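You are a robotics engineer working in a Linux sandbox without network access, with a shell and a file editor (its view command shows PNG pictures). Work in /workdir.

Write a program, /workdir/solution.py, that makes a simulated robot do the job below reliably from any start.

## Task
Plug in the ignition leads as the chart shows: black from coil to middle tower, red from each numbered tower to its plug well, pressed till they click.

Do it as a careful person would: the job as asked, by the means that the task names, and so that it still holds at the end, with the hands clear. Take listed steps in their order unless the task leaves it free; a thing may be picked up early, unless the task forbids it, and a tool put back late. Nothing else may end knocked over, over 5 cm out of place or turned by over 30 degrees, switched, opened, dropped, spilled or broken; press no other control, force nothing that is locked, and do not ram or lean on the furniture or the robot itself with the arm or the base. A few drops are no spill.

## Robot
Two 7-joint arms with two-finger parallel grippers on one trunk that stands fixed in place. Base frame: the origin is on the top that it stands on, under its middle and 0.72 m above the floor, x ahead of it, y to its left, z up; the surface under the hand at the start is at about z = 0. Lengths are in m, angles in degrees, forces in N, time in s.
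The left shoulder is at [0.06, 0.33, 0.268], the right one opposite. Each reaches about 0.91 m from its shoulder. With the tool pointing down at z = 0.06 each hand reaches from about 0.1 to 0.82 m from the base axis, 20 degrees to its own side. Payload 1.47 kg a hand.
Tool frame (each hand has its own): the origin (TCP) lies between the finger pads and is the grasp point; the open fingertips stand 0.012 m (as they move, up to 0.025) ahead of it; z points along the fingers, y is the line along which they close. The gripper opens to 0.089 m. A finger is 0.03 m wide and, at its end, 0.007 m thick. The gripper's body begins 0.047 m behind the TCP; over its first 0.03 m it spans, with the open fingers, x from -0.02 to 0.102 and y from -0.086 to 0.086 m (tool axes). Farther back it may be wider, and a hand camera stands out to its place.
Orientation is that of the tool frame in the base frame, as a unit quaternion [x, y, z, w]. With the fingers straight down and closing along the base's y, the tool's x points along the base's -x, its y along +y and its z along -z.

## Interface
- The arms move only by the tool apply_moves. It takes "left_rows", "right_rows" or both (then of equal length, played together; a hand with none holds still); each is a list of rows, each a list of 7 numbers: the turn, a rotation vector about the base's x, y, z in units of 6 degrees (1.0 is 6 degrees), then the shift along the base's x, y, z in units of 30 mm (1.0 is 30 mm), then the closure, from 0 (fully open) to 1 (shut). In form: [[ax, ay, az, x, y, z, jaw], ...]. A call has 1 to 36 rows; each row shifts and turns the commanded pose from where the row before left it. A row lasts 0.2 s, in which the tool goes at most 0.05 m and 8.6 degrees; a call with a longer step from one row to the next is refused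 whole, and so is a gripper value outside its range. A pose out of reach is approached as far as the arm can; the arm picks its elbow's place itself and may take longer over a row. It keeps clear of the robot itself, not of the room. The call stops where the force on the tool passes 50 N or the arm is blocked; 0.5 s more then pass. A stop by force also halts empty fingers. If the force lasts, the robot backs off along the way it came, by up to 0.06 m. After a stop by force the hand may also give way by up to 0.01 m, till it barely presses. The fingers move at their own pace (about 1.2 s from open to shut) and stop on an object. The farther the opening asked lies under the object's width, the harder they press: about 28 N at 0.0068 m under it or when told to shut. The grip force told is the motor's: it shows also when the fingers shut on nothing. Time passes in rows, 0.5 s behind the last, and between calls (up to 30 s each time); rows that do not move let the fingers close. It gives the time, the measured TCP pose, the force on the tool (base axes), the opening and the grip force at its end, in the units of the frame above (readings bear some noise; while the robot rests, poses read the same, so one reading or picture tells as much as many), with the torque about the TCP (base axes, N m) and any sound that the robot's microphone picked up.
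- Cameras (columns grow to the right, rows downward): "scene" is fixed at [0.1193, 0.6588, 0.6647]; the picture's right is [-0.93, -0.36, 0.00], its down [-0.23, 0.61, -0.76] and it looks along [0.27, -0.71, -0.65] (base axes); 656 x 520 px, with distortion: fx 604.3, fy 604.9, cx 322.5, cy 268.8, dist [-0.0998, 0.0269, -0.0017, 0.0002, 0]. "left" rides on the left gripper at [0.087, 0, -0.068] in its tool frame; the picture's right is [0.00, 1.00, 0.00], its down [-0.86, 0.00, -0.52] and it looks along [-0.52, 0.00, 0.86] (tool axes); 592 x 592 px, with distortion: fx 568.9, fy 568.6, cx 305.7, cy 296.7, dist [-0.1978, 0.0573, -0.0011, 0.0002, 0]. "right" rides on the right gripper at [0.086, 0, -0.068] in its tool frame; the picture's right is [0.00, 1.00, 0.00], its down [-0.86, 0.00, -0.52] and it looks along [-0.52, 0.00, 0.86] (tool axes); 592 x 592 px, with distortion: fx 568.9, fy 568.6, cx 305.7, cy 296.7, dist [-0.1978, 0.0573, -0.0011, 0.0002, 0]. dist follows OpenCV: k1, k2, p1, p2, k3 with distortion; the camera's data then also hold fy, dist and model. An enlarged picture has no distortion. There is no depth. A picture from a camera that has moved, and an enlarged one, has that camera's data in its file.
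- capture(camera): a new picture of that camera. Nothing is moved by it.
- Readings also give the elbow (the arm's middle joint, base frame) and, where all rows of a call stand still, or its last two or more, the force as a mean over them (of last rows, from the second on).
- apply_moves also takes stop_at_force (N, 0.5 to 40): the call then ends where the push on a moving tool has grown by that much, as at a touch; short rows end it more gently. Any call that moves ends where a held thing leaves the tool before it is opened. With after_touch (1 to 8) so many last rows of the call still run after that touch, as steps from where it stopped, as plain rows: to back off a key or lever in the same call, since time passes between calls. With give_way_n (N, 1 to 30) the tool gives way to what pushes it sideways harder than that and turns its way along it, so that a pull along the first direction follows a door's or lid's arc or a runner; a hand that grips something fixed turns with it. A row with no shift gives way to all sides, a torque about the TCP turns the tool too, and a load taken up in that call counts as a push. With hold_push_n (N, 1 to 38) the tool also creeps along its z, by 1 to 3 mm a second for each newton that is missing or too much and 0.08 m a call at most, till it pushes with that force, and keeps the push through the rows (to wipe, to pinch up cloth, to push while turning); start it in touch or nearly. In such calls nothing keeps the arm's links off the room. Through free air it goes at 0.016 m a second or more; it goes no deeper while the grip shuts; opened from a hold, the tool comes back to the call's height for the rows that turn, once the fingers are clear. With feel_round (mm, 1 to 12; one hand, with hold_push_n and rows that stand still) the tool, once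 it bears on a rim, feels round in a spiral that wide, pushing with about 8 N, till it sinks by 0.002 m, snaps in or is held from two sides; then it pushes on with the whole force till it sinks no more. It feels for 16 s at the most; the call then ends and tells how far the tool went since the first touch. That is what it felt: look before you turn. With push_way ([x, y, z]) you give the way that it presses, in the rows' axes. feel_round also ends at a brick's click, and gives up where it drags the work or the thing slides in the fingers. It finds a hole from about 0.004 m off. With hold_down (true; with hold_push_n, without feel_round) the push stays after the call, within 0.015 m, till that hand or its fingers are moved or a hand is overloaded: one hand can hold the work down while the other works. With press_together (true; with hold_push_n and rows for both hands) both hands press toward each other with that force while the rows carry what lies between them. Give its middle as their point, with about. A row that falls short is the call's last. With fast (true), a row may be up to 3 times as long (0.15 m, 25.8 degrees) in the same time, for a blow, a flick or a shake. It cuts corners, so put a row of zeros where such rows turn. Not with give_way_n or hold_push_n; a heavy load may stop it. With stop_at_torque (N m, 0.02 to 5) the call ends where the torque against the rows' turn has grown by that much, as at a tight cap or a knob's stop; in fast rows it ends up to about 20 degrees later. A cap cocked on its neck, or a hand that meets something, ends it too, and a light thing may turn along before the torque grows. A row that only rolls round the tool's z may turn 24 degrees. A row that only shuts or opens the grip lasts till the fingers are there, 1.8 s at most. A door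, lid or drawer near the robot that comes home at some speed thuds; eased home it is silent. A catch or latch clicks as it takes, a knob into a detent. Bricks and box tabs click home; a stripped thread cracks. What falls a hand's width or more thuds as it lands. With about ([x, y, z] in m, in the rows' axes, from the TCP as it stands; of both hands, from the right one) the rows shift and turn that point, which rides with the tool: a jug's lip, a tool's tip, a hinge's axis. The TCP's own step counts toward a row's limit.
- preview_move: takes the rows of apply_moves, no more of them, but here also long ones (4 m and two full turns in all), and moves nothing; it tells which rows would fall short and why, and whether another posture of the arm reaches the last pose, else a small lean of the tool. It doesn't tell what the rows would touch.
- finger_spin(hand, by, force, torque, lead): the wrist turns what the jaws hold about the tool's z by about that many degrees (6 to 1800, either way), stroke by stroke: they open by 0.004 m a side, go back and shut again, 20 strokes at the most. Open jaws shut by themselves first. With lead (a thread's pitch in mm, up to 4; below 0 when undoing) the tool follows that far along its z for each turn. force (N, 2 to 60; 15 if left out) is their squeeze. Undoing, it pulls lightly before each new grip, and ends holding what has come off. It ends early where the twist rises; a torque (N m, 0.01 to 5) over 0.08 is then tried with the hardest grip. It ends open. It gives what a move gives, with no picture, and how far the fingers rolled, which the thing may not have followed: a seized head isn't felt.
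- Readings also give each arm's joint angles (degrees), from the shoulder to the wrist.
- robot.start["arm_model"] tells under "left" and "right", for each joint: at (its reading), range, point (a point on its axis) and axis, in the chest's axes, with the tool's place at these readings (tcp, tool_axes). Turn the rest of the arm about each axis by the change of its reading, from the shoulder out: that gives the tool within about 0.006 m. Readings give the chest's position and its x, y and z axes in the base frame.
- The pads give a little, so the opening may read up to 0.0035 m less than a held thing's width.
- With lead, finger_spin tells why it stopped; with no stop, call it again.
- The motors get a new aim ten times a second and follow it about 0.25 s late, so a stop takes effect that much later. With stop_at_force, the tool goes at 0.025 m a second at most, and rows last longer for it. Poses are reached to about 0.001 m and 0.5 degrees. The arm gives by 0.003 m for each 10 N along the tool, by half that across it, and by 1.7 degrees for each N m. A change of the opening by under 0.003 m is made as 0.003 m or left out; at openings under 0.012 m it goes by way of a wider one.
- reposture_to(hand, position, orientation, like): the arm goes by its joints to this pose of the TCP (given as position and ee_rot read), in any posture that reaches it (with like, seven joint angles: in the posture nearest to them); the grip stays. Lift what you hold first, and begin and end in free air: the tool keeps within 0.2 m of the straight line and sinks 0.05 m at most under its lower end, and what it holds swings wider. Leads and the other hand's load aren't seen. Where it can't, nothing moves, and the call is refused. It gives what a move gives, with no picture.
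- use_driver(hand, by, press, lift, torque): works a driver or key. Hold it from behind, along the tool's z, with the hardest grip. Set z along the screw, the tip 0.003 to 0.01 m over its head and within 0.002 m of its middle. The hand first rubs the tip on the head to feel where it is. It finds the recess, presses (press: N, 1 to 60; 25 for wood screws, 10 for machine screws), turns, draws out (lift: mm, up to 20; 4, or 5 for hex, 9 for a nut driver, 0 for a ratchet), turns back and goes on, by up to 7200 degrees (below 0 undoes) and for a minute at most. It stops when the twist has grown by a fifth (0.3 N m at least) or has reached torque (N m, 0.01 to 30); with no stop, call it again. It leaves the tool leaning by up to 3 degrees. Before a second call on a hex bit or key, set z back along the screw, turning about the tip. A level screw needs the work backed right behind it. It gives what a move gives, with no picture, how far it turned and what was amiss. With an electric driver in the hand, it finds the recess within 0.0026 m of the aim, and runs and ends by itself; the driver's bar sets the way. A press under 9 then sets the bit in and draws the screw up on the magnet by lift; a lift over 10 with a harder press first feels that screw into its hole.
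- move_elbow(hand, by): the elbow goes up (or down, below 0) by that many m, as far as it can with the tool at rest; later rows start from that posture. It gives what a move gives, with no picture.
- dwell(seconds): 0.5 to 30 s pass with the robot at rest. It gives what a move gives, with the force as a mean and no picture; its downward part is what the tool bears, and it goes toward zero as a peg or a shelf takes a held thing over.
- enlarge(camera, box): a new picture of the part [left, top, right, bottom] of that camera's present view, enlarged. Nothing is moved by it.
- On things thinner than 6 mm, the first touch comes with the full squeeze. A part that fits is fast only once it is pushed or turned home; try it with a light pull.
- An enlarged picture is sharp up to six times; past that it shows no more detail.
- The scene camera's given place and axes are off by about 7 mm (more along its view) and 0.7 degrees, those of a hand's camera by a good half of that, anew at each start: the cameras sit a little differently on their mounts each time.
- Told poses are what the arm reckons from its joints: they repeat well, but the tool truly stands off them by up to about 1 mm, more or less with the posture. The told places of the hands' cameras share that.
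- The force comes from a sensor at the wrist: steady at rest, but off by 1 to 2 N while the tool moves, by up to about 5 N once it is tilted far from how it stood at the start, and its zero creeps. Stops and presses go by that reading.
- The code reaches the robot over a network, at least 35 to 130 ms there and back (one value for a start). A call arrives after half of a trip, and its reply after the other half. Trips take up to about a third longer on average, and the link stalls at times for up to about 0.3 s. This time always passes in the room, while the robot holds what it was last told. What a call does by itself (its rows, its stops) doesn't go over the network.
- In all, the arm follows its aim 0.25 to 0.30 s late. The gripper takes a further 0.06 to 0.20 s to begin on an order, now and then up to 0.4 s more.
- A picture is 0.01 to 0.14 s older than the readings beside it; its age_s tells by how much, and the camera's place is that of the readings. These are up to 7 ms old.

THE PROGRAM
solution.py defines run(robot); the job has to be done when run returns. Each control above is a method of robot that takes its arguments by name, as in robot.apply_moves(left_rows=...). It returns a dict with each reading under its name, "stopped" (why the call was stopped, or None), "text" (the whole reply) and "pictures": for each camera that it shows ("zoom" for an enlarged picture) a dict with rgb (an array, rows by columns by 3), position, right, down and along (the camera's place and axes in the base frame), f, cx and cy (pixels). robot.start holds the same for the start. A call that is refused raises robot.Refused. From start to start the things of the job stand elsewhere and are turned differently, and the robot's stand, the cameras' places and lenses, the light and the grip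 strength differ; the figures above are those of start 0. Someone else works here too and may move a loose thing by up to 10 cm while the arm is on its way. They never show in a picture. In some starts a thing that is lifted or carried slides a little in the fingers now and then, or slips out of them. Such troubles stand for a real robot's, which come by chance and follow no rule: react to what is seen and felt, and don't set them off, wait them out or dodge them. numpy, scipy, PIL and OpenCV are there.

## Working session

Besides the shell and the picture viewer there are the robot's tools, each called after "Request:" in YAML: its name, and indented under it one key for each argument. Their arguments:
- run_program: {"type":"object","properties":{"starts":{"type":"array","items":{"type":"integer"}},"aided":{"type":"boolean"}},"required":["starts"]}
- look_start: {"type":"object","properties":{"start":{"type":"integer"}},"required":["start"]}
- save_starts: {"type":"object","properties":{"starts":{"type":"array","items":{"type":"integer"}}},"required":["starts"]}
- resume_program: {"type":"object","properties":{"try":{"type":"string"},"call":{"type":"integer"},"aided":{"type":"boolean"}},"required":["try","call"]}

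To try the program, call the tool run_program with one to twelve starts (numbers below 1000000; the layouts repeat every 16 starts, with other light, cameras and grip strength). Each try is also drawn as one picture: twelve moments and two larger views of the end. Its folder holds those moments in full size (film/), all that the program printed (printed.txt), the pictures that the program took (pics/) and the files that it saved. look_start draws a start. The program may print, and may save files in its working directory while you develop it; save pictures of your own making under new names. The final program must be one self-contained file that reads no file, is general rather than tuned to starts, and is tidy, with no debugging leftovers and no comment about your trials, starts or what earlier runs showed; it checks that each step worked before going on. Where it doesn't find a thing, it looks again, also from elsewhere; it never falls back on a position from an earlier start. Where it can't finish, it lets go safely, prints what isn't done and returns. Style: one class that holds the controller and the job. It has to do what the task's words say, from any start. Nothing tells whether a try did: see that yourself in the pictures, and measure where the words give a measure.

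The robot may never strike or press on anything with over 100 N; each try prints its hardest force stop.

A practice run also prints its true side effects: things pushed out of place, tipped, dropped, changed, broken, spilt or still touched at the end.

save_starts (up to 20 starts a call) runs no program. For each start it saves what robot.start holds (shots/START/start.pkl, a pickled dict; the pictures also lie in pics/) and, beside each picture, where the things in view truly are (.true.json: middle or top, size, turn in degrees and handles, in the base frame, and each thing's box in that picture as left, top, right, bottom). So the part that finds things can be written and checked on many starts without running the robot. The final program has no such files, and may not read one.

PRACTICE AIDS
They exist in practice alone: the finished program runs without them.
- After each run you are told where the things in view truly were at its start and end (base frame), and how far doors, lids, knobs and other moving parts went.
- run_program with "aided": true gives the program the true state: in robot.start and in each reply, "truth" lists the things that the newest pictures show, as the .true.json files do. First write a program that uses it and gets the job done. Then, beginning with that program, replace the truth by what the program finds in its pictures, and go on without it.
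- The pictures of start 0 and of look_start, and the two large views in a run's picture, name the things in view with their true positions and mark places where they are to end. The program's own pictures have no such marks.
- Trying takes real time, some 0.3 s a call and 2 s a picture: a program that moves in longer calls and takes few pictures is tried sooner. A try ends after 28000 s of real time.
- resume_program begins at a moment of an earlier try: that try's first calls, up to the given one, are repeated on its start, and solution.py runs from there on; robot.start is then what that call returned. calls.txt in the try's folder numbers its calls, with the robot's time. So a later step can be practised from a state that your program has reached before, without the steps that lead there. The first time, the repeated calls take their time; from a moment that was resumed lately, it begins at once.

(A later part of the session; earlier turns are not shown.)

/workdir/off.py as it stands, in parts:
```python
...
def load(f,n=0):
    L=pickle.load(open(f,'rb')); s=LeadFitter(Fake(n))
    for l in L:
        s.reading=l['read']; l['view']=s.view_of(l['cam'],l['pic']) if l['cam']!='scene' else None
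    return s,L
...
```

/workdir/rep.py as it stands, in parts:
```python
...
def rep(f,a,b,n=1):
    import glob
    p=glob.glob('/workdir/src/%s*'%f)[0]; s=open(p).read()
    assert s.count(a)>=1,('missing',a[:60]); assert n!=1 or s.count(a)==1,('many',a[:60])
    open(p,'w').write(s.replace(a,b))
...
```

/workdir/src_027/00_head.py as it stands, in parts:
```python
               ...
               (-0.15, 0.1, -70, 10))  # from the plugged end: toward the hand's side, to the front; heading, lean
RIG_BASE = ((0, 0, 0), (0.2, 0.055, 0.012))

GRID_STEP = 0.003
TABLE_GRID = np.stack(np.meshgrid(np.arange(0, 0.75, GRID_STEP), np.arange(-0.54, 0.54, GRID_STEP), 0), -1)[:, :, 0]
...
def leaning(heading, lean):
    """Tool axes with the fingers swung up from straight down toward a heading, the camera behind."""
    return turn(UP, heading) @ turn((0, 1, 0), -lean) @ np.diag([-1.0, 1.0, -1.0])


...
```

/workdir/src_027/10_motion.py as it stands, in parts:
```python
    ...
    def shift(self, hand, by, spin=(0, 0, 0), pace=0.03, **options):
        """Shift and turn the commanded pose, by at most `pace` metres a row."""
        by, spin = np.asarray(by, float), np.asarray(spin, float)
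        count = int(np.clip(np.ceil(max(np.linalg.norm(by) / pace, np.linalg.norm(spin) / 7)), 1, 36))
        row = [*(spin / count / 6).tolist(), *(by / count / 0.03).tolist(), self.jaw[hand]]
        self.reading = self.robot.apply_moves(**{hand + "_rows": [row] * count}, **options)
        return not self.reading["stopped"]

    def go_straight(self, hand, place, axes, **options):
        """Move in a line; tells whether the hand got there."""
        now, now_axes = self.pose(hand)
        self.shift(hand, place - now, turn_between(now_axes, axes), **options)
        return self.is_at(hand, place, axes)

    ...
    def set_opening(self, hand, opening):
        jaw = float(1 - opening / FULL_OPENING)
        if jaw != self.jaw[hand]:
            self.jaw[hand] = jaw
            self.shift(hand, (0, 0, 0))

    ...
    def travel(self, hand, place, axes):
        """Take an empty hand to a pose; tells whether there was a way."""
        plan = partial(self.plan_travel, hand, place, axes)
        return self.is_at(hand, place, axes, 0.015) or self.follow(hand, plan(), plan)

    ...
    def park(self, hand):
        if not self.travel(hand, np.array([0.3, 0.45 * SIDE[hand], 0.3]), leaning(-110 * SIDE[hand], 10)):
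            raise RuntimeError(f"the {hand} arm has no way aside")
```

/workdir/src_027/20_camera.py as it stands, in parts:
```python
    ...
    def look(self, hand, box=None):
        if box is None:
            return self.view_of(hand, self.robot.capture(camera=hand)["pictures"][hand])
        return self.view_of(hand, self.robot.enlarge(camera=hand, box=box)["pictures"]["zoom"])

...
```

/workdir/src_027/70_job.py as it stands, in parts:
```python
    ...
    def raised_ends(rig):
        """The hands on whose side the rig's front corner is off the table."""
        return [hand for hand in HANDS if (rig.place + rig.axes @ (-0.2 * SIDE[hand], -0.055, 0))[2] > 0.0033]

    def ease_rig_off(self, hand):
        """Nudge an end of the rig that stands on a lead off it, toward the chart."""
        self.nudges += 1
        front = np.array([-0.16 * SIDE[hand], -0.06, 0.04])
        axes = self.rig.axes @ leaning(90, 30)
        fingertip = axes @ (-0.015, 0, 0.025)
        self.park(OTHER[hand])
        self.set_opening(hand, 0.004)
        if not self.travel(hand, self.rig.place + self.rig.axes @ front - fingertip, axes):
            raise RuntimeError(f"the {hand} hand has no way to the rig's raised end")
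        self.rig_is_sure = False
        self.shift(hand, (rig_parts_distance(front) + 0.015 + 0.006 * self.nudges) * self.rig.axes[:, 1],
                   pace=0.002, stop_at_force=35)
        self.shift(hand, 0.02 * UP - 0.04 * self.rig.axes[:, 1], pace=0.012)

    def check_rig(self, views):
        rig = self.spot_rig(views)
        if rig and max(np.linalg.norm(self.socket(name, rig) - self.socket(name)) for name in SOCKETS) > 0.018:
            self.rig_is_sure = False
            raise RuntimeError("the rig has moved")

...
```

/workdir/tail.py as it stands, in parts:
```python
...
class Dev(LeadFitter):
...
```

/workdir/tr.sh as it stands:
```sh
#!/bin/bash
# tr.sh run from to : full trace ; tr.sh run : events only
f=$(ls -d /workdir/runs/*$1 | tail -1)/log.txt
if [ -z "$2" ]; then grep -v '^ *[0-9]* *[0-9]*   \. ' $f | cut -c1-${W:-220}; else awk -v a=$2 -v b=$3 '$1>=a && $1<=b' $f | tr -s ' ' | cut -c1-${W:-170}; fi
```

```bash
cd /workdir && ls runs/030_start441/pics; cat pc.py; python3 - <<'E'
import cv2,glob,numpy as np
f=sorted(glob.glob('/workdir/runs/030_start441/pics/*left.png'))
g=sorted(glob.glob('/workdir/runs/029_start441/pics/*.png'))[:14]
print(f,g)
E
cat src/50_take.py
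```

```text
036_left.json
036_left.png
037_scene.json
037_scene.png
070_left.json
070_left.png
071_scene.json
071_scene.png
073_left.json
073_left.png
074_scene.json
074_scene.png
"""pc.py RUN cols scale n... : montage of a clean run's pictures"""
from off import *
d=sorted(glob.glob('runs/*'+sys.argv[1]))[-1]; ims=[]
for n in sys.argv[4:]:
    f=glob.glob(d+'/pics/%03d_*.png'%int(n))[0]; im=cv2.resize(cv2.imread(f),(592,592)); cv2.putText(im,f.split('/')[-1][:-4],(5,40),0,1.4,(0,255,255),3); ims.append(im)
mont(ims,'v/a.png',int(sys.argv[2]),float(sys.argv[3]))
['/workdir/runs/030_start441/pics/036_left.png', '/workdir/runs/030_start441/pics/070_left.png', '/workdir/runs/030_start441/pics/073_left.png'] ['/workdir/runs/029_start441/pics/000_left.png', '/workdir/runs/029_start441/pics/000_right.png', '/workdir/runs/029_start441/pics/000_scene.png', '/workdir/runs/029_start441/pics/004_left.png', '/workdir/runs/029_start441/pics/008_right.png', '/workdir/runs/029_start441/pics/013_left.png', '/workdir/runs/029_start441/pics/016_left.png', '/workdir/runs/029_start441/pics/018_left.png', '/workdir/runs/029_start441/pics/022_right.png', '/workdir/runs/029_start441/pics/025_right.png', '/workdir/runs/029_start441/pics/027_right.png', '/workdir/runs/029_start441/pics/040_left.png', '/workdir/runs/029_start441/pics/042_right.png', '/workdir/runs/029_start441/pics/047_left.png']
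    # ------------------------------------------------------------------ taking boots

    def held_boot(self, hand):
        place, axes = self.pose(hand)
        boot = self.held[hand]
        return Record(kind=boot.kind, place=place + axes @ boot.place, axis=axes @ boot.axis)

    def note_grip(self, hand, boot, keep=(1, 1, 1)):
        place, axes = self.pose(hand)
        self.held[hand] = Record(kind=boot.kind, place=(boot.place - place) @ axes * keep,
                                 axis=unit(boot.axis @ axes * keep))

    def check_grips(self, hands=HANDS):
        for hand in hands:
            if self.held[hand] and abs(self.reading[hand + "_width"] - 2 * BODY_RADIUS) > 0.0025:
                self.let_go(hand)
                self.set_opening(hand, 0.06)
                raise RuntimeError(f"the {hand} hand has no hold on its boot")

    def let_go(self, hand):
        """Open a little and draw the fingers off the boot."""
        self.held[hand] = None
        self.set_opening(hand, EASED_OPENING)
        self.shift(hand, self.pose(hand)[1] @ (0.045 * GRIP_SIDE - 0.02 * GRIP.axis), pace=0.012)

    def holding_pose(self, hand, place, heading, tilt=0.0):
        """The pose that puts the hand's boot at `place`, its tip swung back by `tilt` from straight down.
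        After every other miss, the hand also makes up for a boot that is cocked between the fingers."""
        boot = self.held[hand] or GRIP
        lean = np.clip(np.degrees(np.arctan2(boot.axis[0], boot.axis[2])), 25, 58)
        cocked = np.clip(np.degrees(boot.axis[1]), -14, 14) * (self.misses % 2)
        axes = self.rig.axes @ leaning(heading, lean - tilt) @ turn(GRIP_SIDE, cocked)
        return place - axes @ boot.place, axes

    def plan_carry(self, hand, pose, onward):
        """A route along the line to a pose or, failing that, along a bow away from the shoulder."""
        line = [self.pose(hand), pose]
        middle, axes = pose_between(*line, 0.5)
        bow = [line[0], (middle + 0.06 * unit((middle - self.arms[hand].points[0]) * [1, 1, 0]), axes), pose]
        for ahead in (onward, ()):
            for way, manners in ((line, (STRICTLY, LOOSELY)), (line, (FREELY,)), (bow, (LOOSELY, FREELY))):
                routes = [self.plan(hand, self.stops_along(way, self.other_arm(hand), *manner),
                                    self.stops_along([pose, *ahead], (), *LOOSELY)) for manner in manners]
                if any(routes):
                    return cheapest(routes)
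        return None

    def carry(self, hand, pose, onward=()):
        """Take a held boot to a pose, if it can be in a posture from which the `onward` poses can follow."""
        plan = partial(self.plan_carry, hand, pose, onward)
        self.hanging = np.zeros((0, 4))
        if not self.follow(hand, plan(), plan):
            self.dead_ends += 1
            raise RuntimeError(f"no way for the {hand} hand to carry its boot")

    def carry_both(self, ways):
        """Take each hand to the first pose of its way, by turns, so that the cable stays slack."""
        starts = {hand: self.pose(hand) for hand in HANDS}
        count = 1 + int(max(np.linalg.norm((ways[hand][0][0] - starts[hand][0])[:2]) for hand in HANDS) / 0.09)
        for share in np.arange(1, count + 1) / count:
            poses = {hand: pose_between(starts[hand], ways[hand][0], share) for hand in HANDS}
            first = min(HANDS, key=lambda hand: np.linalg.norm(poses[hand][0] - self.pose(OTHER[hand])[0]))
            if not self.plan_carry(first, poses[first], ()):
                first = OTHER[first]
            for hand in (first, OTHER[first]):
                self.carry(hand, poses[hand], ways[hand][int(share):])

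    @staticmethod
    def grasp_pose(boot, side, twist, back=0.0):
        """The pose that grips a boot from a side, or that stands `back` from there. `twist` rolls,
        pitches and yaws the hand about the grip. The boot goes as deep in as the table allows."""
        axes = (frame_of(boot.axis, side) @ Rotation.from_rotvec(twist, degrees=True).as_matrix()
                @ frame_of(GRIP.axis, GRIP_SIDE).T)
        place = boot.place - GRIP_BACK * boot.axis - axes @ (GRIP.place - GRIP_BACK * GRIP.axis)
        lowest = min((place + (FINGER_CORNERS + [0, 0.015, 0]) * [1, way, 1] @ axes.T)[:, 2].min() for way in (1, -1))
        return place + (back - min(lowest, 0.0015)) * axes @ GRIP_SIDE, axes

    def approach(self, hand, boot, side, twists, onward):
        """Bring the open fingers before a boot, if it can be in a posture from which the `onward` poses
        can follow; tells with which twist, or None if there is no way."""
        options = []
        for twist in twists:
            before, grasp = self.grasp_pose(boot, side, twist, 0.05), self.grasp_pose(boot, side, twist)
            lifted = grasp[0] + 0.05 * UP, grasp[1]
            stops = [self.stop(*grasp, self.other_arm(hand)), self.stop(*lifted)]
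            for count in sorted({len(onward), 1, 0}, reverse=True):
                then = stops + self.stops_along([lifted, *onward[:count]], (), *LOOSELY)
                plan = partial(self.plan_travel, hand, *before, then)
                route = plan()
                if route:
                    options.append(Record(cost=route.cost + 0.03 * np.linalg.norm(twist) - 4 * count,
                                          twist=twist, route=route, plan=plan))
                    break
            if len(options) == 2:
                break
        best = cheapest(options)
        return best.twist if best and self.follow(hand, best.route, best.plan) else None

    def see_near(self, hand, boot, view, doubt):
        """A boot before the fingers, as their camera sees it. It may be off by `doubt` along the sight
        of the earlier view."""
        near = self.look(hand)
        near.tip_weight = view.tip_weight
        boot = self.fit_boot([near], boot, view.place - boot.place, (0.003, 0.003, doubt), (5, 8))
        boot = self.fit_boot([near], boot, near.place - boot.place, (0.002, 0.002, 0.001), (3, 6))
        if boot.place[2] < BODY_RADIUS + 0.002 and abs(boot.axis[2]) < 0.1:
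            boot = self.fit_boot([near], self.laid_flat(boot, near), UP, (0.002, 0.001, 0), (3, 0))
        if boot.score < LEAST_SCORE:
            self.shift(hand, 0.03 * self.pose(hand)[1] @ GRIP_SIDE)
            raise RuntimeError("the boot is not where it was seen")
        return boot

    def part_neighbours(self, hand, boot, twist):
        """Set the shut fingers down ahead of a lying boot, and open them to push the leads beside it away."""
        ahead = Record(place=boot.place + (KINDS[boot.kind].tip_length + 0.038) * boot.axis, axis=boot.axis)
        before = self.pose(hand)
        self.set_opening(hand, 0)
        if self.go_straight(hand, *self.grasp_pose(ahead, UP, twist, 0.025), pace=0.005, stop_at_force=6):
            self.go_straight(hand, *self.grasp_pose(ahead, UP, twist), pace=0.005, stop_at_force=6)
            self.set_opening(hand, 0.065)
            self.shift(hand, 0.03 * UP, pace=0.01)
        self.go_straight(hand, *before, pace=0.012)

    def take(self, hand, boot, view, side, twists, onward, crowded=False):
        """Grip a boot that a view shows; tells whether there was a way to it."""
        opening = 0.023 if crowded else 0.029 if boot.place[2] < 0.04 else 0.04
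        self.set_opening(hand, opening)
        twist = self.approach(hand, boot, side, twists, onward)
        if twist is None:
            return False
        if crowded:
            self.part_neighbours(hand, self.see_near(hand, boot, view, 0.01), twist)
            self.set_opening(hand, opening)
        for back, doubt in ((0.028, 0.01), (0.0, 0.002)):
            boot = self.see_near(hand, boot, view, doubt)
            if not self.go_straight(hand, *self.grasp_pose(boot, side, twist, back), pace=0.005, stop_at_force=6):
                self.shift(hand, 0.05 * self.pose(hand)[1] @ GRIP_SIDE)
                raise RuntimeError(f"the {hand} hand did not get down to the boot")
        self.set_opening(hand, 0)
        self.note_grip(hand, boot, (1, 0, 1))
        self.check_grips()
        return True

    def crowding(self, view, boot):
        """How much lies beside a boot, where the fingers go."""
        layers = self.layers(view)
        along, across = np.meshgrid(np.linspace(-0.034, -0.01, 9), np.outer([1, -1], [0.013, 0.016, 0.019, 0.022]))
        pixels = self.on_boots(view, boot.place[None], boot.axis[None], along.ravel(), across.ravel())
        return read_pixels(layers["red"] + layers["brass"] + 0.3 * layers["dark"], pixels).mean()

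    def cable_runs(self, views):
        """The points of each unbroken run of red cable on the table. A cable's bright ridge breaks where
        another lead lies over it."""
        grid = cv2.resize(TABLE_GRID, None, fx=4, fy=4) + 0.005 * UP
        ridges = np.zeros(grid.shape[:2], bool)
        for view in views:
            red = cv2.erode(self.layers(view)["red"], np.ones((3, 3))) > 0.5
            bright = red * cv2.GaussianBlur(view.colour[..., 0], (0, 0), 0.7)
            ridge = red & (cv2.morphologyEx(bright, cv2.MORPH_BLACKHAT, np.ones((25, 25))) < 0.07)
            ridges |= (self.sample(view, ridge * view.free, grid) > 0.7) & (grid[..., 1] * SIDE[view.hand] > 0)
        count, labels = cv2.connectedComponents(np.uint8(ridges), connectivity=4)
        return [grid[ridges][labels[ridges] == label] for label in range(1, count)]

    @staticmethod
    def may_be_covered(boot, runs):
        """Whether a red boot's cable is not seen to lie on top for most of its length."""
        reaches = [np.linalg.norm(run - boot.place + 0.047 * boot.axis, axis=1) for run in runs]
        reach = max((reach.max() for reach in reaches if reach.min() < 0.006), default=0)
        return KINDS[boot.kind].body == "red" and reach < 0.7 * KINDS[boot.kind].lead_length

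    def pick_up(self, lead):
        """Take the handiest boot of a lead off the table."""
        options, views = [], self.survey()
        self.check_rig(views)
        runs = self.cable_runs(views)
        for view in views:
            for hand in HANDS:
                for boot in self.lying_boots(view, SOCKETS[lead[hand]].kind):
                    tries = sum(np.linalg.norm(boot.place - place) < 0.01 for place in self.tried)
                    cost = (10 * self.crowding(view, boot) - 5 * boot.score - 2 * SIDE[hand] * boot.axis[1]
                            + 5 * abs(boot.place[0] - 0.28) + 1.4 * self.may_be_covered(boot, runs) + 1.5 * tries)
                    options += [Record(cost=cost + 0.4 * abs(yaw), hand=hand, boot=boot, view=view, twist=(0, 0, yaw))
                                for yaw in (0, 4, -4, 10, -10, 18, -18)]
        for option in sorted(options, key=lambda option: option.cost):
            hand = option.hand
            if self.discomfort(hand, self.grasp_pose(option.boot, UP, option.twist)) == np.inf:
                continue
            self.park(OTHER[hand])
            self.tried.append(option.boot.place)
            onward = [self.showing_pose(hand, lead), *self.way_to_socket(hand, lead)]
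            crowded = self.setbacks and self.crowding(option.view, option.boot) > 0.08
            if self.take(hand, option.boot, option.view, UP, [option.twist], onward, crowded):
                self.shift(hand, 0.05 * UP, pace=0.012)
                self.check_grips()
                return
        raise RuntimeError("no boot of the lead lies where a hand can take it")

    def showing_place(self, hand):
        """Where a hand's boot is while the lead is handed over, in front of the rig."""
        middle = self.rig.place - 0.15 * self.rig.axes[:, 1]
        middle = middle - self.rig.axes[:, 0] * (middle[1] / self.rig.axes[1, 0] + 0.11 * SIDE[hand])
        return np.r_[max(middle[0], 0.27), middle[1], 0.16]

    def showing_pose(self, hand, lead):
        shape = KINDS[SOCKETS[lead[hand]].kind]
        return self.holding_pose(hand, self.showing_place(hand) + shape.sag * UP,
                                 90 - 90 * SIDE[hand], shape.showing_tilt)

    def take_hanging(self, hand, lead):
        """Hold the lead up with the other hand, and take the boot that hangs free."""
        holder, kind = OTHER[hand], SOCKETS[lead[hand]].kind
        self.park(hand)
        if not self.is_at(holder, *self.showing_pose(holder, lead), 0.01):
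            self.choose_way(holder, lead, self.showing_pose(holder, lead))
            self.carry(holder, self.showing_pose(holder, lead), self.way_to_socket(holder, lead))
        self.reading = self.robot.dwell(seconds=8)
        self.check_grips()
        boot = Record(place=self.showing_place(hand), axis=-UP)
        inward = heading_of(self.pose(holder)[0] - boot.place)
        self.hanging = cable_balls(self.held_boot(holder), boot, kind, 0.03)
        for swing, distance, lean in ((-50, 0.24, 15), (-20, 0.3, 0), (40, 0.3, 20)):
            view = self.look_at(hand, boot.place, distance, inward + swing * SIDE[hand], lean)
            found = [other for other in (self.boots_around(view, kind, boot.place) if view else ())
                     if other.place[2] > 0.05 and np.linalg.norm(other.place - self.pose(holder)[0]) > 0.1]
            if found:
                boot = max(found, key=lambda other: other.score - 2 * abs(other.place[2] - boot.place[2]))
                self.hanging = cable_balls(self.held_boot(holder), boot, kind, 0.02)
                side = 0.3 * UP - turn(UP, inward)[:, 0]
                if self.take(hand, boot, view, side, ROLLS, self.way_to_socket(hand, lead)):
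                    self.handover = hand, {either: [self.pose(either)] for either in HANDS}, self.hanging
                    return
        raise RuntimeError("the free boot is not where a hand can take it")

    def hand_back(self):
        """Take a lead back to where it was handed over, and let one boot hang free again."""
        taker, ways, cable = self.handover
        self.carry_both(ways)
        self.let_go(taker)
        self.hanging = cable
        self.park(taker)

    def may_be_loose_end(self, boot, root):
        """Whether a boot can be the free one of the lead that is plugged in at `root`. That one leans on
        its tip where it meets the table, while those of the other leads lie flat."""
        reach = boot.place - root
        others_lie = sum(SOCKETS[name].kind == boot.kind for name in set(SOCKETS) - self.plugged) > 1
        lies_flat = boot.place[2] < 0.035 and boot.axis[2] > -0.35
        return (0.06 < np.linalg.norm(reach) < KINDS[boot.kind].lead_length and boot.axis @ unit(reach) > -0.3
                and not (others_lie and lies_flat)
                and all(np.linalg.norm(boot.place - self.socket(name)) > 0.016 for name in self.plugged))

    def loose_ends(self, hand, name, root):
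        """Look for the free boot of a lead that is plugged in at `root`: around the rig, then at and in
        its own socket. Yields each likely boot with the view that shows it."""
        kind, mouth = SOCKETS[name].kind, self.socket(name)
        level = np.r_[root[:2], 0.22 - KINDS[kind].sag]
        sights = [(level - self.rig.axes @ (aside * SIDE[hand], front, 0), 0.33, heading * SIDE[hand], lean)
                  for aside, front, heading, lean in LOOSE_VIEWS]
        sights.append((mouth + 0.02 * UP, 0.24, heading_of(self.rig.axes[:, 0]) + self.heading[name], 30))
        for sight in sights:
            view = self.look_at(hand, *sight)
            for boot in self.boots_around(view, kind, sight[0]) if view else ():
                if self.may_be_loose_end(boot, root):
                    yield boot, view
        if view:
            view.tip_weight = 0
            standing = Record(kind=kind, place=mouth + 0.006 * UP, axis=-UP)
            boot = self.fit_boot([view], standing, view.place - mouth, (0.004, 0.002, 0), (8, 5))
            if boot.score > LEAST_SCORE:
                yield boot, view

    def take_loose_end(self, hand, lead):
        """Take the free boot of a lead whose other boot is plugged in."""
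        name = lead[hand]
        side = UP - 0.5 * self.rig.axes @ turn(UP, self.heading[name])[:, 0]
        self.park(OTHER[hand])
        self.reading = self.robot.dwell(seconds=8)
        for boot, view in self.loose_ends(hand, name, self.socket(lead[OTHER[hand]])):
            if self.take(hand, boot, view, side, ROLLS, self.way_to_socket(hand, lead)):
                if not self.tip_is_in(hand, name):
                    self.shift(hand, max(0.125 - boot.place[2], 0.01) * UP, pace=0.005, stop_at_force=8)
                    self.check_grips()
                return
        raise RuntimeError("the loose boot is not where a hand can take it")

    def lay_down(self, lead):
        """Set what the hands hold down on the table in front of the rig."""
        if all(self.held.values()):
            self.hand_back()
        for hand in filter(self.held.get, HANDS):
            if lead[OTHER[hand]] in self.plugged:
                place, axes = self.pose(hand)
                place = place - (0.13 + (place - self.rig.place) @ self.rig.axes[:, 1]) * self.rig.axes[:, 1]
            else:
                self.carry(hand, self.showing_pose(hand, lead))
                lower = self.showing_place(hand) + (0, 0.11 * SIDE[hand], -0.095)
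                place, axes = self.holding_pose(hand, lower, 90 - 90 * SIDE[hand], 90)
            self.carry(hand, (place, axes))
            self.shift(hand, (0.032 - place[2]) * UP, pace=0.005, stop_at_force=5)
            self.let_go(hand)
```

```bash
cd /workdir && python3 - <<'E'
import cv2,glob,numpy as np
f=['runs/029_start441/pics/013_left.png','runs/029_start441/pics/016_left.png','runs/029_start441/pics/018_left.png','runs/030_start441/pics/036_left.png','runs/030_start441/pics/037_scene.png','runs/029_start441/pics/027_right.png']
ims=[cv2.resize(cv2.imread(x),(520,520)) for x in f]
cv2.imwrite('v/a.png',np.vstack([np.hstack(ims[:3]),np.hstack(ims[3:])]))
E
```

```text
(no output)
```

View /workdir/v/a.png

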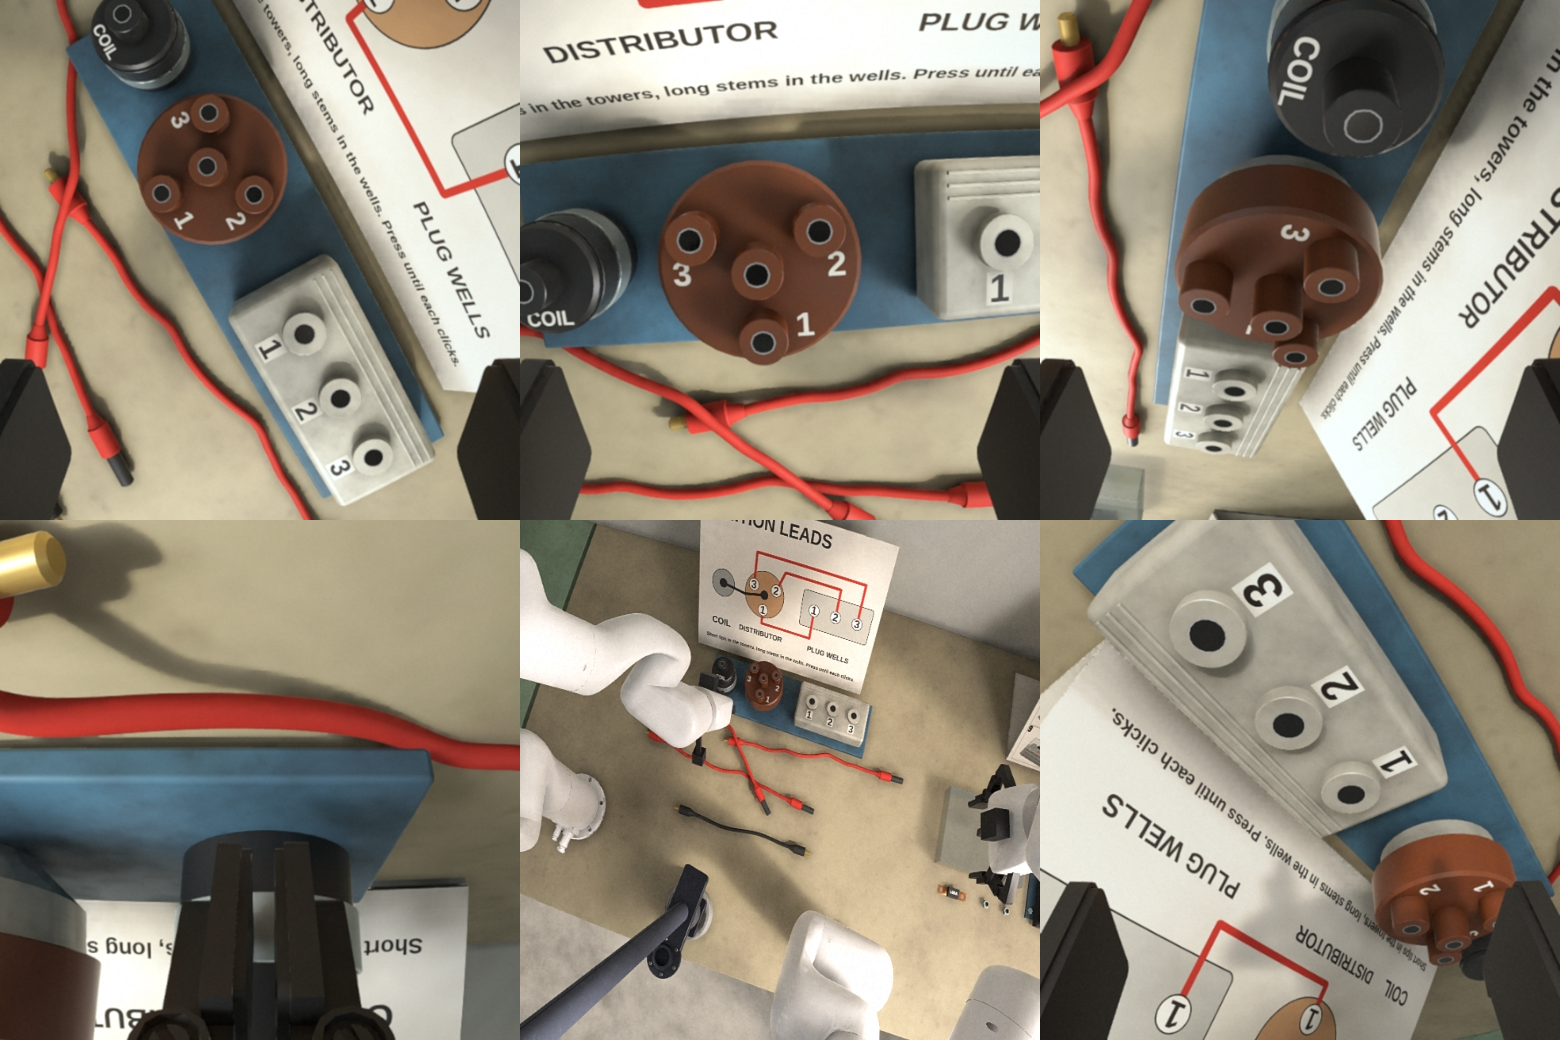

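```bash
cd /workdir && cat rep.py && python3 - <<'E'
from rep import *
s=open('src/70_job.py').read()
a=s.index('    def ease_rig_off'); b=s.index('    def check_rig')
s=s[:a]+'''    def ease_rig_off(self, hand):
        """Grip an end of the rig that stands on a lead, and set it down beside that, toward the chart."""
        self.nudges += 1
        place = self.rig.place + self.rig.axes @ RIG_HOLDS[hand]
        axes = self.rig.axes @ leaning(90 - 90 * SIDE[hand], 10)
        self.park(OTHER[hand])
        self.set_opening(hand, FULL_OPENING)
        if not self.travel(hand, place + 0.06 * UP, axes):
            raise RuntimeError(f"the {hand} hand has no way to the rig's raised end")
        self.rig_is_sure = False
        if self.go_straight(hand, place, axes, pace=0.005, stop_at_force=6):
            self.look(hand)
            self.set_opening(hand, 0)
            self.look(hand)
            for step in [0.001 * UP] * 6 + [0.001 * self.rig.axes[:, 1]] * 12 + [-0.001 * UP] * 10:
                self.shift(hand, step, pace=0.001, stop_at_force=25)
            self.set_opening(hand, FULL_OPENING)
        self.shift(hand, 0.06 * UP, pace=0.012)

'''+s[b:]
open('src/70_job.py','w').write(s)
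rep('00','RIG_BASE = ((0, 0, 0), (0.2, 0.055, 0.012))\n','RIG_BASE = ((0, 0, 0), (0.2, 0.055, 0.012))\nRIG_HOLDS = {"left": (-0.16, 0, 0.066), "right": (0.16, 0, 0.042)}  # across the coil, across the plug cover\n')
E
cat > early.py <<'E'

def _stop(s,lead):
    print('RAISED',s.raised_ends(s.rig),'nudges',s.nudges,'setbacks',s.setbacks); raise AssertionError('early')
Dev.pick_up=_stop
E
python3 mk.py && cat early.py >> solution.py; cat src/30_rig.py
```

```text
import re
def rep(f,a,b,n=1):
    import glob
    p=glob.glob('/workdir/src/%s*'%f)[0]; s=open(p).read()
    assert s.count(a)>=1,('missing',a[:60]); assert n!=1 or s.count(a)==1,('many',a[:60])
    open(p,'w').write(s.replace(a,b))
def setdef(f,name,text):
    """replace method/function `name` (with its decorator) by text"""
    import glob
    p=glob.glob('/workdir/src/%s*'%f)[0]; L=open(p).read().split('\n')
    i=[k for k,l in enumerate(L) if re.match(r'(    )?def %s\('%name,l)]; assert len(i)==1,(name,i); i=i[0]
    ind=len(L[i])-len(L[i].lstrip()); j=i+1
    while j<len(L) and (not L[j].strip() or len(L[j])-len(L[j].lstrip())>ind): j+=1
    while not L[j-1].strip(): j-=1
    if L[i-1].strip().startswith('@'): i-=1
    new=text.strip('\n').split('\n') if text.strip() else []
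    if not new: j+=1
    open(p,'w').write('\n'.join(L[:i]+new+L[j:]))
1527 solution.py
    # ------------------------------------------------------------------ the rig

    def socket(self, name, rig=None):
        rig = rig or self.rig
        return rig.place + rig.axes @ SOCKETS[name].place

    def spot_rig(self, views):
        """The rig's rough pose, from its blue base around the coil, the cap and the cover, or None."""
        blue = self.table_map(views, "blue", 0.012)
        reach = np.arange(-75, 76) * GRID_STEP
        around = np.stack(np.meshgrid(reach, reach, 0), -1)[:, :, 0]
        best, rig = 0.008 / GRID_STEP ** 2, None
        for heading in range(-150, -29, 2):
            local = around @ turn(UP, heading)
            pattern = np.where(box_distance(local, *RIG_BASE) < 0, 1.0, -1.0) - 2 * (rig_parts_distance(local) < 0)
            fit = cv2.filter2D(blue, -1, pattern, borderType=cv2.BORDER_CONSTANT)
            if fit.max() > best:
                best = fit.max()
                rig = Record(place=TABLE_GRID[np.unravel_index(fit.argmax(), fit.shape)], axes=turn(UP, heading))
        return rig

    def find_mouth(self, view, guess, within, least=1.0):
        """The middle of the rings that make a socket's mouth, level with `guess`, or None if it is hidden."""
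        step, ring, slack = 0.0003, 28, int(within / 0.0003)
        reach = np.arange(-ring - slack, ring + slack + 1) * step
        patch = guess + np.stack([*np.meshgrid(reach, reach), np.zeros((len(reach),) * 2)], -1)
        if self.sample(view, view.free, patch[slack:-slack:4, slack:-slack:4]).min() < 1:
            return None
        grey = cv2.GaussianBlur(self.sample(view, view.colour, patch).mean(-1), (0, 0), 1)
        slopes = [cv2.Sobel(grey, -1, *order) for order in ((1, 0), (0, 1))]
        strength = np.hypot(*slopes) + 0.3
        x, y = np.meshgrid(*[np.arange(-ring, ring + 1) * step] * 2)
        distance, score = np.hypot(x, y) + 1e-9, 0
        for radius in np.arange(0.0036, 0.0072, 0.0004):
            band = np.exp(-0.5 * ((distance - radius) / step) ** 2)
            score += sum(cv2.filter2D(slope / strength, -1, band / band.sum() * way / distance)
                         for slope, way in zip(slopes, (x, y))) ** 2
        score = cv2.resize(score[ring:-ring, ring:-ring], None, fx=5, fy=5, interpolation=cv2.INTER_CUBIC)
        row, column = (np.array(np.unravel_index(score.argmax(), score.shape)) - 2) / 5 - slack
        if score.max() < least or max(abs(row), abs(column)) > slack - 0.5:
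            return None
        return guess + np.array([column, row, 0]) * step

    def fit_rig(self, views, rig, calibrate, level):
        """The rig's pose by its sockets, or None. With `calibrate`, the cameras' mounts are fitted too.
        With `level`, the rig is taken to stand flat on the table."""
        def unpack(values):
            mounts = dict(zip(HANDS, values[6:].reshape(2, 6))) if calibrate else self.mount
            tilt = Rotation.from_rotvec([*values[4:6], 0]).as_matrix()
            return Record(place=values[1:4], axes=tilt @ turn(UP, np.degrees(values[0]))), mounts

        def misses(values):
            pose, mounts = unpack(values)
            return np.array([(self.project(view, self.socket(name, pose), mounts) - pixel)
                             * np.linalg.norm(self.socket(name, rig) - view.place) / view.focal
                             for view, name, pixel in mouths])

        def residuals(values):
            firmness = np.repeat([20 if level else 0.02, 0.15, 0.1, 0.15, 0.1], 3)
            return 1000 * np.r_[misses(values).ravel(), values[3:] * firmness]

        values = np.r_[np.radians(heading_of(rig.axes[:, 0])), rig.place[:2], 0, 0, 0,
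                       self.mount["left"], self.mount["right"]]
        for within in (0.014, 0.007, 0.004):
            mouths = [(view, name, self.find_mouth(view, self.socket(name, rig), within, 0.25))
                      for view in views for name in SOCKETS if name not in self.plugged]
            mouths = [(view, name, self.project(view, point)) for view, name, point in mouths if point is not None]
            if len(mouths) < 2:
                return None
            for loss in ("soft_l1", "cauchy"):
                values = least_squares(residuals, values, loss=loss, x_scale=0.001).x
            rig, self.mount = unpack(values)
        agreeing = np.linalg.norm(misses(values), axis=1) < 0.002
        return rig if agreeing.sum() >= max(2, 0.7 * len(mouths)) else None
```

Request:
run_program:
  starts: [441,409]
  aided: true

```text
start 441: the program ran to its end; ended at 113 s after 77 calls; force stops 0; side effects: none; picture: runs/031_start441/film.png
truly, at the start (base frame, m): coil lead middle [0.181, -0.042, 0.005]; short lead boot middle [0.159, 0.096, 0.009], turned 19.0 degrees; short lead boot middle [0.204, -0.18, 0.009], turned -173.0 degrees; spark plug lead middle [0.378, -0.129, 0.005]; short lead boot middle [0.328, 0.049, 0.008], turned 18.0 degrees; long lead boot middle [0.418, -0.318, 0.008], turned -169.0 degrees; spark plug lead middle [0.269, 0.046, 0.005]; short lead boot middle [0.258, 0.23, 0.009], turned 5.0 degrees; long lead boot middle [0.28, -0.147, 0.009], turned -174.0 degrees; spark plug lead middle [0.344, 0.106, 0.011]; short lead boot middle [0.39, 0.283, 0.009], turned -13.0 degrees; long lead boot middle [0.253, -0.06, 0.01], turned 164.0 degrees; ignition chart middle [0.607, 0.031, 0.133],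 turned -81.0 degrees; ignition rig middle [0.45, -0.04, 0.049], turned -81.0 degrees; fuse box lid middle [0.399, -0.559, 0.03], turned -81.0 degrees; main fuse middle [0.278, -0.532, 0.006], turned -81.0 degrees
truly, at the end (base frame, m): coil lead middle [0.181, -0.042, 0.005]; short lead boot middle [0.159, 0.096, 0.009], turned 19.0 degrees; short lead boot middle [0.204, -0.18, 0.009], turned -173.0 degrees; spark plug lead middle [0.378, -0.129, 0.005]; short lead boot middle [0.327, 0.049, 0.009], turned 18.0 degrees; long lead boot middle [0.418, -0.318, 0.009], turned -169.0 degrees; spark plug lead middle [0.269, 0.046, 0.005]; short lead boot middle [0.258, 0.23, 0.009], turned 3.0 degrees; long lead boot middle [0.28, -0.147, 0.009], turned -177.0 degrees; spark plug lead middle [0.343, 0.106, 0.012]; short lead boot middle [0.386, 0.284, 0.009], turned -10.0 degrees; long lead boot middle [0.252, -0.06, 0.009], turned 149.0 degrees; ignition rig middle [0.455, -0.038, 0.046], turned -82.0 degrees; ignition chart middle [0.607, 0.031, 0.133], turned -81.0 degrees; fuse box lid middle [0.399, -0.559, 0.03], turned -81.0 degrees
RAISED [] nudges 1 setbacks 0
~~~~^^^^^^
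  File "solution.py", line 1399, in fit_lead
    self.attempt(self.next_step, lead)
    ~~~~~~~~~~~~^^^^^^^^^^^^^^^^^^^^^^
  File "solution.py", line 1390, in attempt
    step(*arguments)
    ~~~~^^^^^^^^^^^^
  File "solution.py", line 1380, in next_step
    self.pick_up(lead)
    ~~~~~~~~~~~~^^^^^^
  File "solution.py", line 1530, in _stop
    print('RAISED',s.raised_ends(s.rig),'nudges',s.nudges,'setbacks',s.setbacks); raise AssertionError('early')
                                                                                  ^^^^^^^^^^^^^^^^^^^^^^^^^^^^^
AssertionError: early

plugged 0 real 129 s

start 409: the program ran to its end; ended at 107 s after 77 calls; force stops 0; side effects: none; picture: runs/031_start409/film.png
truly, at the start (base frame, m): coil lead middle [0.181, -0.042, 0.005]; short lead boot middle [0.159, 0.096, 0.009], turned 19.0 degrees; short lead boot middle [0.204, -0.18, 0.009], turned -173.0 degrees; spark plug lead middle [0.378, -0.129, 0.005]; short lead boot middle [0.328, 0.049, 0.008], turned 18.0 degrees; long lead boot middle [0.418, -0.318, 0.008], turned -169.0 degrees; spark plug lead middle [0.269, 0.046, 0.005]; short lead boot middle [0.258, 0.23, 0.009], turned 5.0 degrees; long lead boot middle [0.28, -0.147, 0.009], turned -174.0 degrees; spark plug lead middle [0.344, 0.106, 0.011]; short lead boot middle [0.39, 0.283, 0.009], turned -13.0 degrees; long lead boot middle [0.253, -0.06, 0.01], turned 164.0 degrees; ignition rig middle [0.45, -0.04, 0.049], turned -81.0 degrees; ignition chart middle [0.607, 0.031, 0.133], turned -81.0 degrees; fuse box lid middle [0.399, -0.559, 0.03], turned -81.0 degrees; main fuse middle [0.278, -0.532, 0.006], turned -81.0 degrees
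truly, at the end (base frame, m): coil lead middle [0.181, -0.042, 0.005]; short lead boot middle [0.159, 0.096, 0.009], turned 19.0 degrees; short lead boot middle [0.204, -0.18, 0.009], turned -173.0 degrees; spark plug lead middle [0.378, -0.129, 0.005]; short lead boot middle [0.327, 0.049, 0.009], turned 18.0 degrees; long lead boot middle [0.418, -0.318, 0.009], turned -169.0 degrees; spark plug lead middle [0.269, 0.046, 0.005]; short lead boot middle [0.258, 0.23, 0.009], turned 3.0 degrees; long lead boot middle [0.28, -0.147, 0.009], turned -177.0 degrees; spark plug lead middle [0.343, 0.106, 0.012]; short lead boot middle [0.386, 0.284, 0.009], turned -10.0 degrees; long lead boot middle [0.253, -0.06, 0.009], turned 149.0 degrees; ignition rig middle [0.454, -0.038, 0.046], turned -82.0 degrees; ignition chart middle [0.607, 0.031, 0.133], turned -81.0 degrees; fuse box lid middle [0.399, -0.559, 0.03], turned -81.0 degrees; main fuse middle [0.278, -0.532, 0.006], turned -81.0 degrees
RAISED [] nudges 1 setbacks 0
~~~~^^^^^^
  File "solution.py", line 1399, in fit_lead
    self.attempt(self.next_step, lead)
    ~~~~~~~~~~~~^^^^^^^^^^^^^^^^^^^^^^
  File "solution.py", line 1390, in attempt
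    step(*arguments)
    ~~~~^^^^^^^^^^^^
  File "solution.py", line 1380, in next_step
    self.pick_up(lead)
    ~~~~~~~~~~~~^^^^^^
  File "solution.py", line 1530, in _stop
    print('RAISED',s.raised_ends(s.rig),'nudges',s.nudges,'setbacks',s.setbacks); raise AssertionError('early')
                                                                                  ^^^^^^^^^^^^^^^^^^^^^^^^^^^^^
AssertionError: early

plugged 0 real 125 s
```

```bash
cd /workdir && W=120 ./tr.sh 031_start441 22 60 | cut -c1-110; W=120 ./tr.sh 031_start409 22 30 | cut -c1-110;  python3 - <<'E'
import pickle,cv2,numpy as np
L=pickle.load(open('runs/031_start441/log.pkl','rb'))
ims=[cv2.imdecode(p['pic']['rgb'],1)[...,::-1] for p in L if 'ease' in p['tag']]+[cv2.imdecode(L[-5]['pic']['rgb'],1)[...,::-1]]
cv2.imwrite('v/a.png',np.hstack(ims))
E
```

```text
 22 43 . repos right [ 300. -450.5 300.9] F [ 0.3 0. -0.1] w 88.7/88.7 [ 5 -41 -27 135 -9 88 56] ['park']
 23 45 . repos left [426.3 117.4 129.9] F [0.1 0.2 0.1] w 88.7/88.7 [ 20 -4 8 140 13 39 116] ['ease_rig_off']
 24 48 . apply left [426.1 117.7 69.6] F [-0.1 -0.2 -0.1] w 88.7/88.7 [ 20 4 8 143 15 27 114] ['ease_rig_off']
 26 51 . apply left [426.1 117.5 69.8] F [-2.4 -0.7 0.8] w 54.0/88.7 [ 20 4 8 143 15 27 114] ['ease_rig_off']
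 28 53 . apply left [426.1 117.5 70. ] F [-2.5 -1.3 -2.5] w 54.0/88.7 [ 20 4 8 143 15 27 114] ['ease_rig_off']
 29 54 . apply left [426.1 117.5 70.1] F [-0.8 -2.4 -5.7] w 54.0/88.7 [ 20 4 8 143 15 27 114] ['ease_rig_off']
 30 54 . apply left [425.9 117.6 70.1] F [-0.5 -3. -8.7] w 54.0/88.7 [ 20 4 8 143 15 27 114] ['ease_rig_off']
 31 55 . apply left [425.8 117.6 70.2] F [ 0.1 -3.2 -11. ] w 54.0/88.7 [ 20 4 8 143 15 27 114] ['ease_rig_off'
 32 56 . apply left [425.8 117.6 70.3] F [ 1.3 -3.2 -13. ] w 54.0/88.7 [ 20 4 8 143 15 27 114] ['ease_rig_off'
 33 57 . apply left [425.8 117.6 70.3] F [ 2.9 -4. -15.9] w 54.0/88.7 [ 20 4 8 143 15 27 114] ['ease_rig_off']
 34 58 . apply left [425.8 117.6 70.4] F [ 2.6 -4.2 -16.1] w 54.0/88.7 [ 20 4 8 143 15 27 114] ['ease_rig_off'
 35 59 . apply left [425.9 117.6 70.5] F [ 0.2 -2.4 -14.7] w 54.0/88.7 [ 20 4 8 143 15 28 114] ['ease_rig_off'
 36 60 . apply left [426.1 117.7 70.5] F [ -3.8 -1.5 -13.1] w 54.0/88.7 [ 20 4 8 143 15 28 114] ['ease_rig_off
 37 61 . apply left [426.2 117.7 70.6] F [ -6.5 -2.6 -11.9] w 54.0/88.7 [ 20 4 8 143 15 28 114] ['ease_rig_off
 38 62 . apply left [426.4 118.1 70.7] F [ -8.8 -0.8 -10.4] w 54.0/88.7 [ 20 5 8 143 15 28 114] ['ease_rig_off
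 39 63 . apply left [426.5 118.1 70.6] F [-11.4 -1.3 -10. ] w 54.0/88.7 [ 20 5 8 143 15 28 114] ['ease_rig_off
 40 64 . apply left [426.5 118.1 70.6] F [-13.2 -1.7 -9.1] w 54.0/88.7 [ 20 5 8 143 15 28 114] ['ease_rig_off'
 41 65 . apply left [426.6 118.1 70.6] F [-13.1 -2.1 -9.2] w 54.0/88.7 [ 20 5 8 143 15 28 114] ['ease_rig_off'
 42 66 . apply left [428.9 118.6 70.4] F [-11.4 -0.1 -9. ] w 54.0/88.7 [ 20 5 8 142 15 28 113] ['ease_rig_off'
 43 67 . apply left [428.9 118.6 70.5] F [-13.1 -0.6 -10. ] w 54.0/88.7 [ 20 5 8 142 15 28 113] ['ease_rig_off
 44 68 . apply left [429. 118.6 70.4] F [-15.1 -1.1 -9.1] w 54.0/88.7 [ 20 5 8 142 15 28 113] ['ease_rig_off']
 45 69 . apply left [433.6 120.5 65.8] F [ 3.2 -0.9 -10.4] w 54.0/88.7 [ 20 6 8 142 15 28 112] ['ease_rig_off'
 46 70 . apply left [433.6 120.5 65.9] F [ 1.4 0.7 -7.4] w 54.0/88.7 [ 20 6 8 142 15 28 113] ['ease_rig_off']
 47 71 . apply left [433.5 120.5 66. ] F [ 3.4 1.7 -6.5] w 54.0/88.7 [ 20 6 8 142 15 28 113] ['ease_rig_off']
 48 72 . apply left [433.5 120.5 66.3] F [ 0.9 3.2 -0.3] w 54.0/88.7 [ 20 6 8 142 15 28 113] ['ease_rig_off']
 49 72 . apply left [433.5 120.4 66.6] F [-0.3 3.1 -0.3] w 54.0/88.7 [ 20 6 8 142 15 28 113] ['ease_rig_off']
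 50 73 . apply left [433.5 120.4 66.7] F [-2.4 3.7 -0.4] w 54.0/88.7 [ 20 6 8 142 15 28 113] ['ease_rig_off']
 51 74 . apply left [433.5 120.4 66.6] F [-2.5 3.9 -0.4] w 54.0/88.7 [ 20 6 8 142 15 28 113] ['ease_rig_off']
 52 75 . apply left [433.5 120.3 66.4] F [-3.6 4.8 4.2] w 54.0/88.7 [ 20 6 8 142 14 28 113] ['ease_rig_off']
 53 76 . apply left [433.5 120.2 66.2] F [-5.6 5.1 5.9] w 54.0/88.7 [ 20 6 8 142 14 28 113] ['ease_rig_off']
 54 77 . apply left [433.5 120.1 66.1] F [-5.4 5.2 5. ] w 54.0/88.7 [ 20 6 8 142 14 28 113] ['ease_rig_off']
 55 78 . apply left [433.5 120.2 65.8] F [-6.6 5.5 7.9] w 54.0/88.7 [ 20 6 8 142 14 28 113] ['ease_rig_off']
 56 80 . apply left [433.4 120.2 65.8] F [ 0.2 -0.2 -0.4] w 88.7/88.7 [ 20 6 8 142 14 27 113] ['ease_rig_off']
 57 83 . apply left [433.1 120. 119.1] F [ 0.1 0.1 -0.6] w 88.7/88.7 [ 20 -2 7 140 13 37 115] ['ease_rig_off']
 57 83 > find_rig
 58 84 . repos left [338.5 94.3 277.9] F [-0.1 -0.1 -0.3] w 88.7/88.7 [ 35 -31 8 141 -3 59 85] ['survey']
 59 86 . repos left [252.1 169.7 397.7] F [ 0. 0.1 -0.4] w 88.7/88.7 [ 52 -61 6 141 -20 82 56] ['survey']
 22 41 . repos right [ 299.3 -450. 300. ] F [ 0. 0.2 -0.1] w 88.9/88.9 [ -2 -39 -22 135 -6 88 52] ['park']
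 23 43 . repos left [426.1 117.2 130.1] F [ 0.2 -0.6 0.1] w 88.9/88.9 [ 17 -4 10 140 14 38 116] ['ease_rig_off
 24 46 . apply left [426.6 117.4 69.7] F [-0.1 -0.5 0.2] w 88.9/88.9 [ 17 5 11 143 14 27 115] ['ease_rig_off']
 26 48 . apply left [426.2 117.4 69.9] F [ 0.3 -0.4 0.5] w 54.0/88.9 [ 17 5 11 143 14 27 115] ['ease_rig_off']
 28 50 . apply left [426.2 117.4 70.1] F [ 1.5 -1.1 -3.5] w 54.0/88.9 [ 17 5 11 143 14 27 115] ['ease_rig_off'
 29 51 . apply left [426.1 117.3 70.4] F [ 2.1 -1.1 -6.1] w 54.0/88.9 [ 17 5 11 143 14 27 115] ['ease_rig_off'
 30 52 . apply left [426.1 117.3 70.5] F [ 2.6 -1.2 -8.4] w 54.0/88.9 [ 17 4 11 143 14 27 115] ['ease_rig_off'
```

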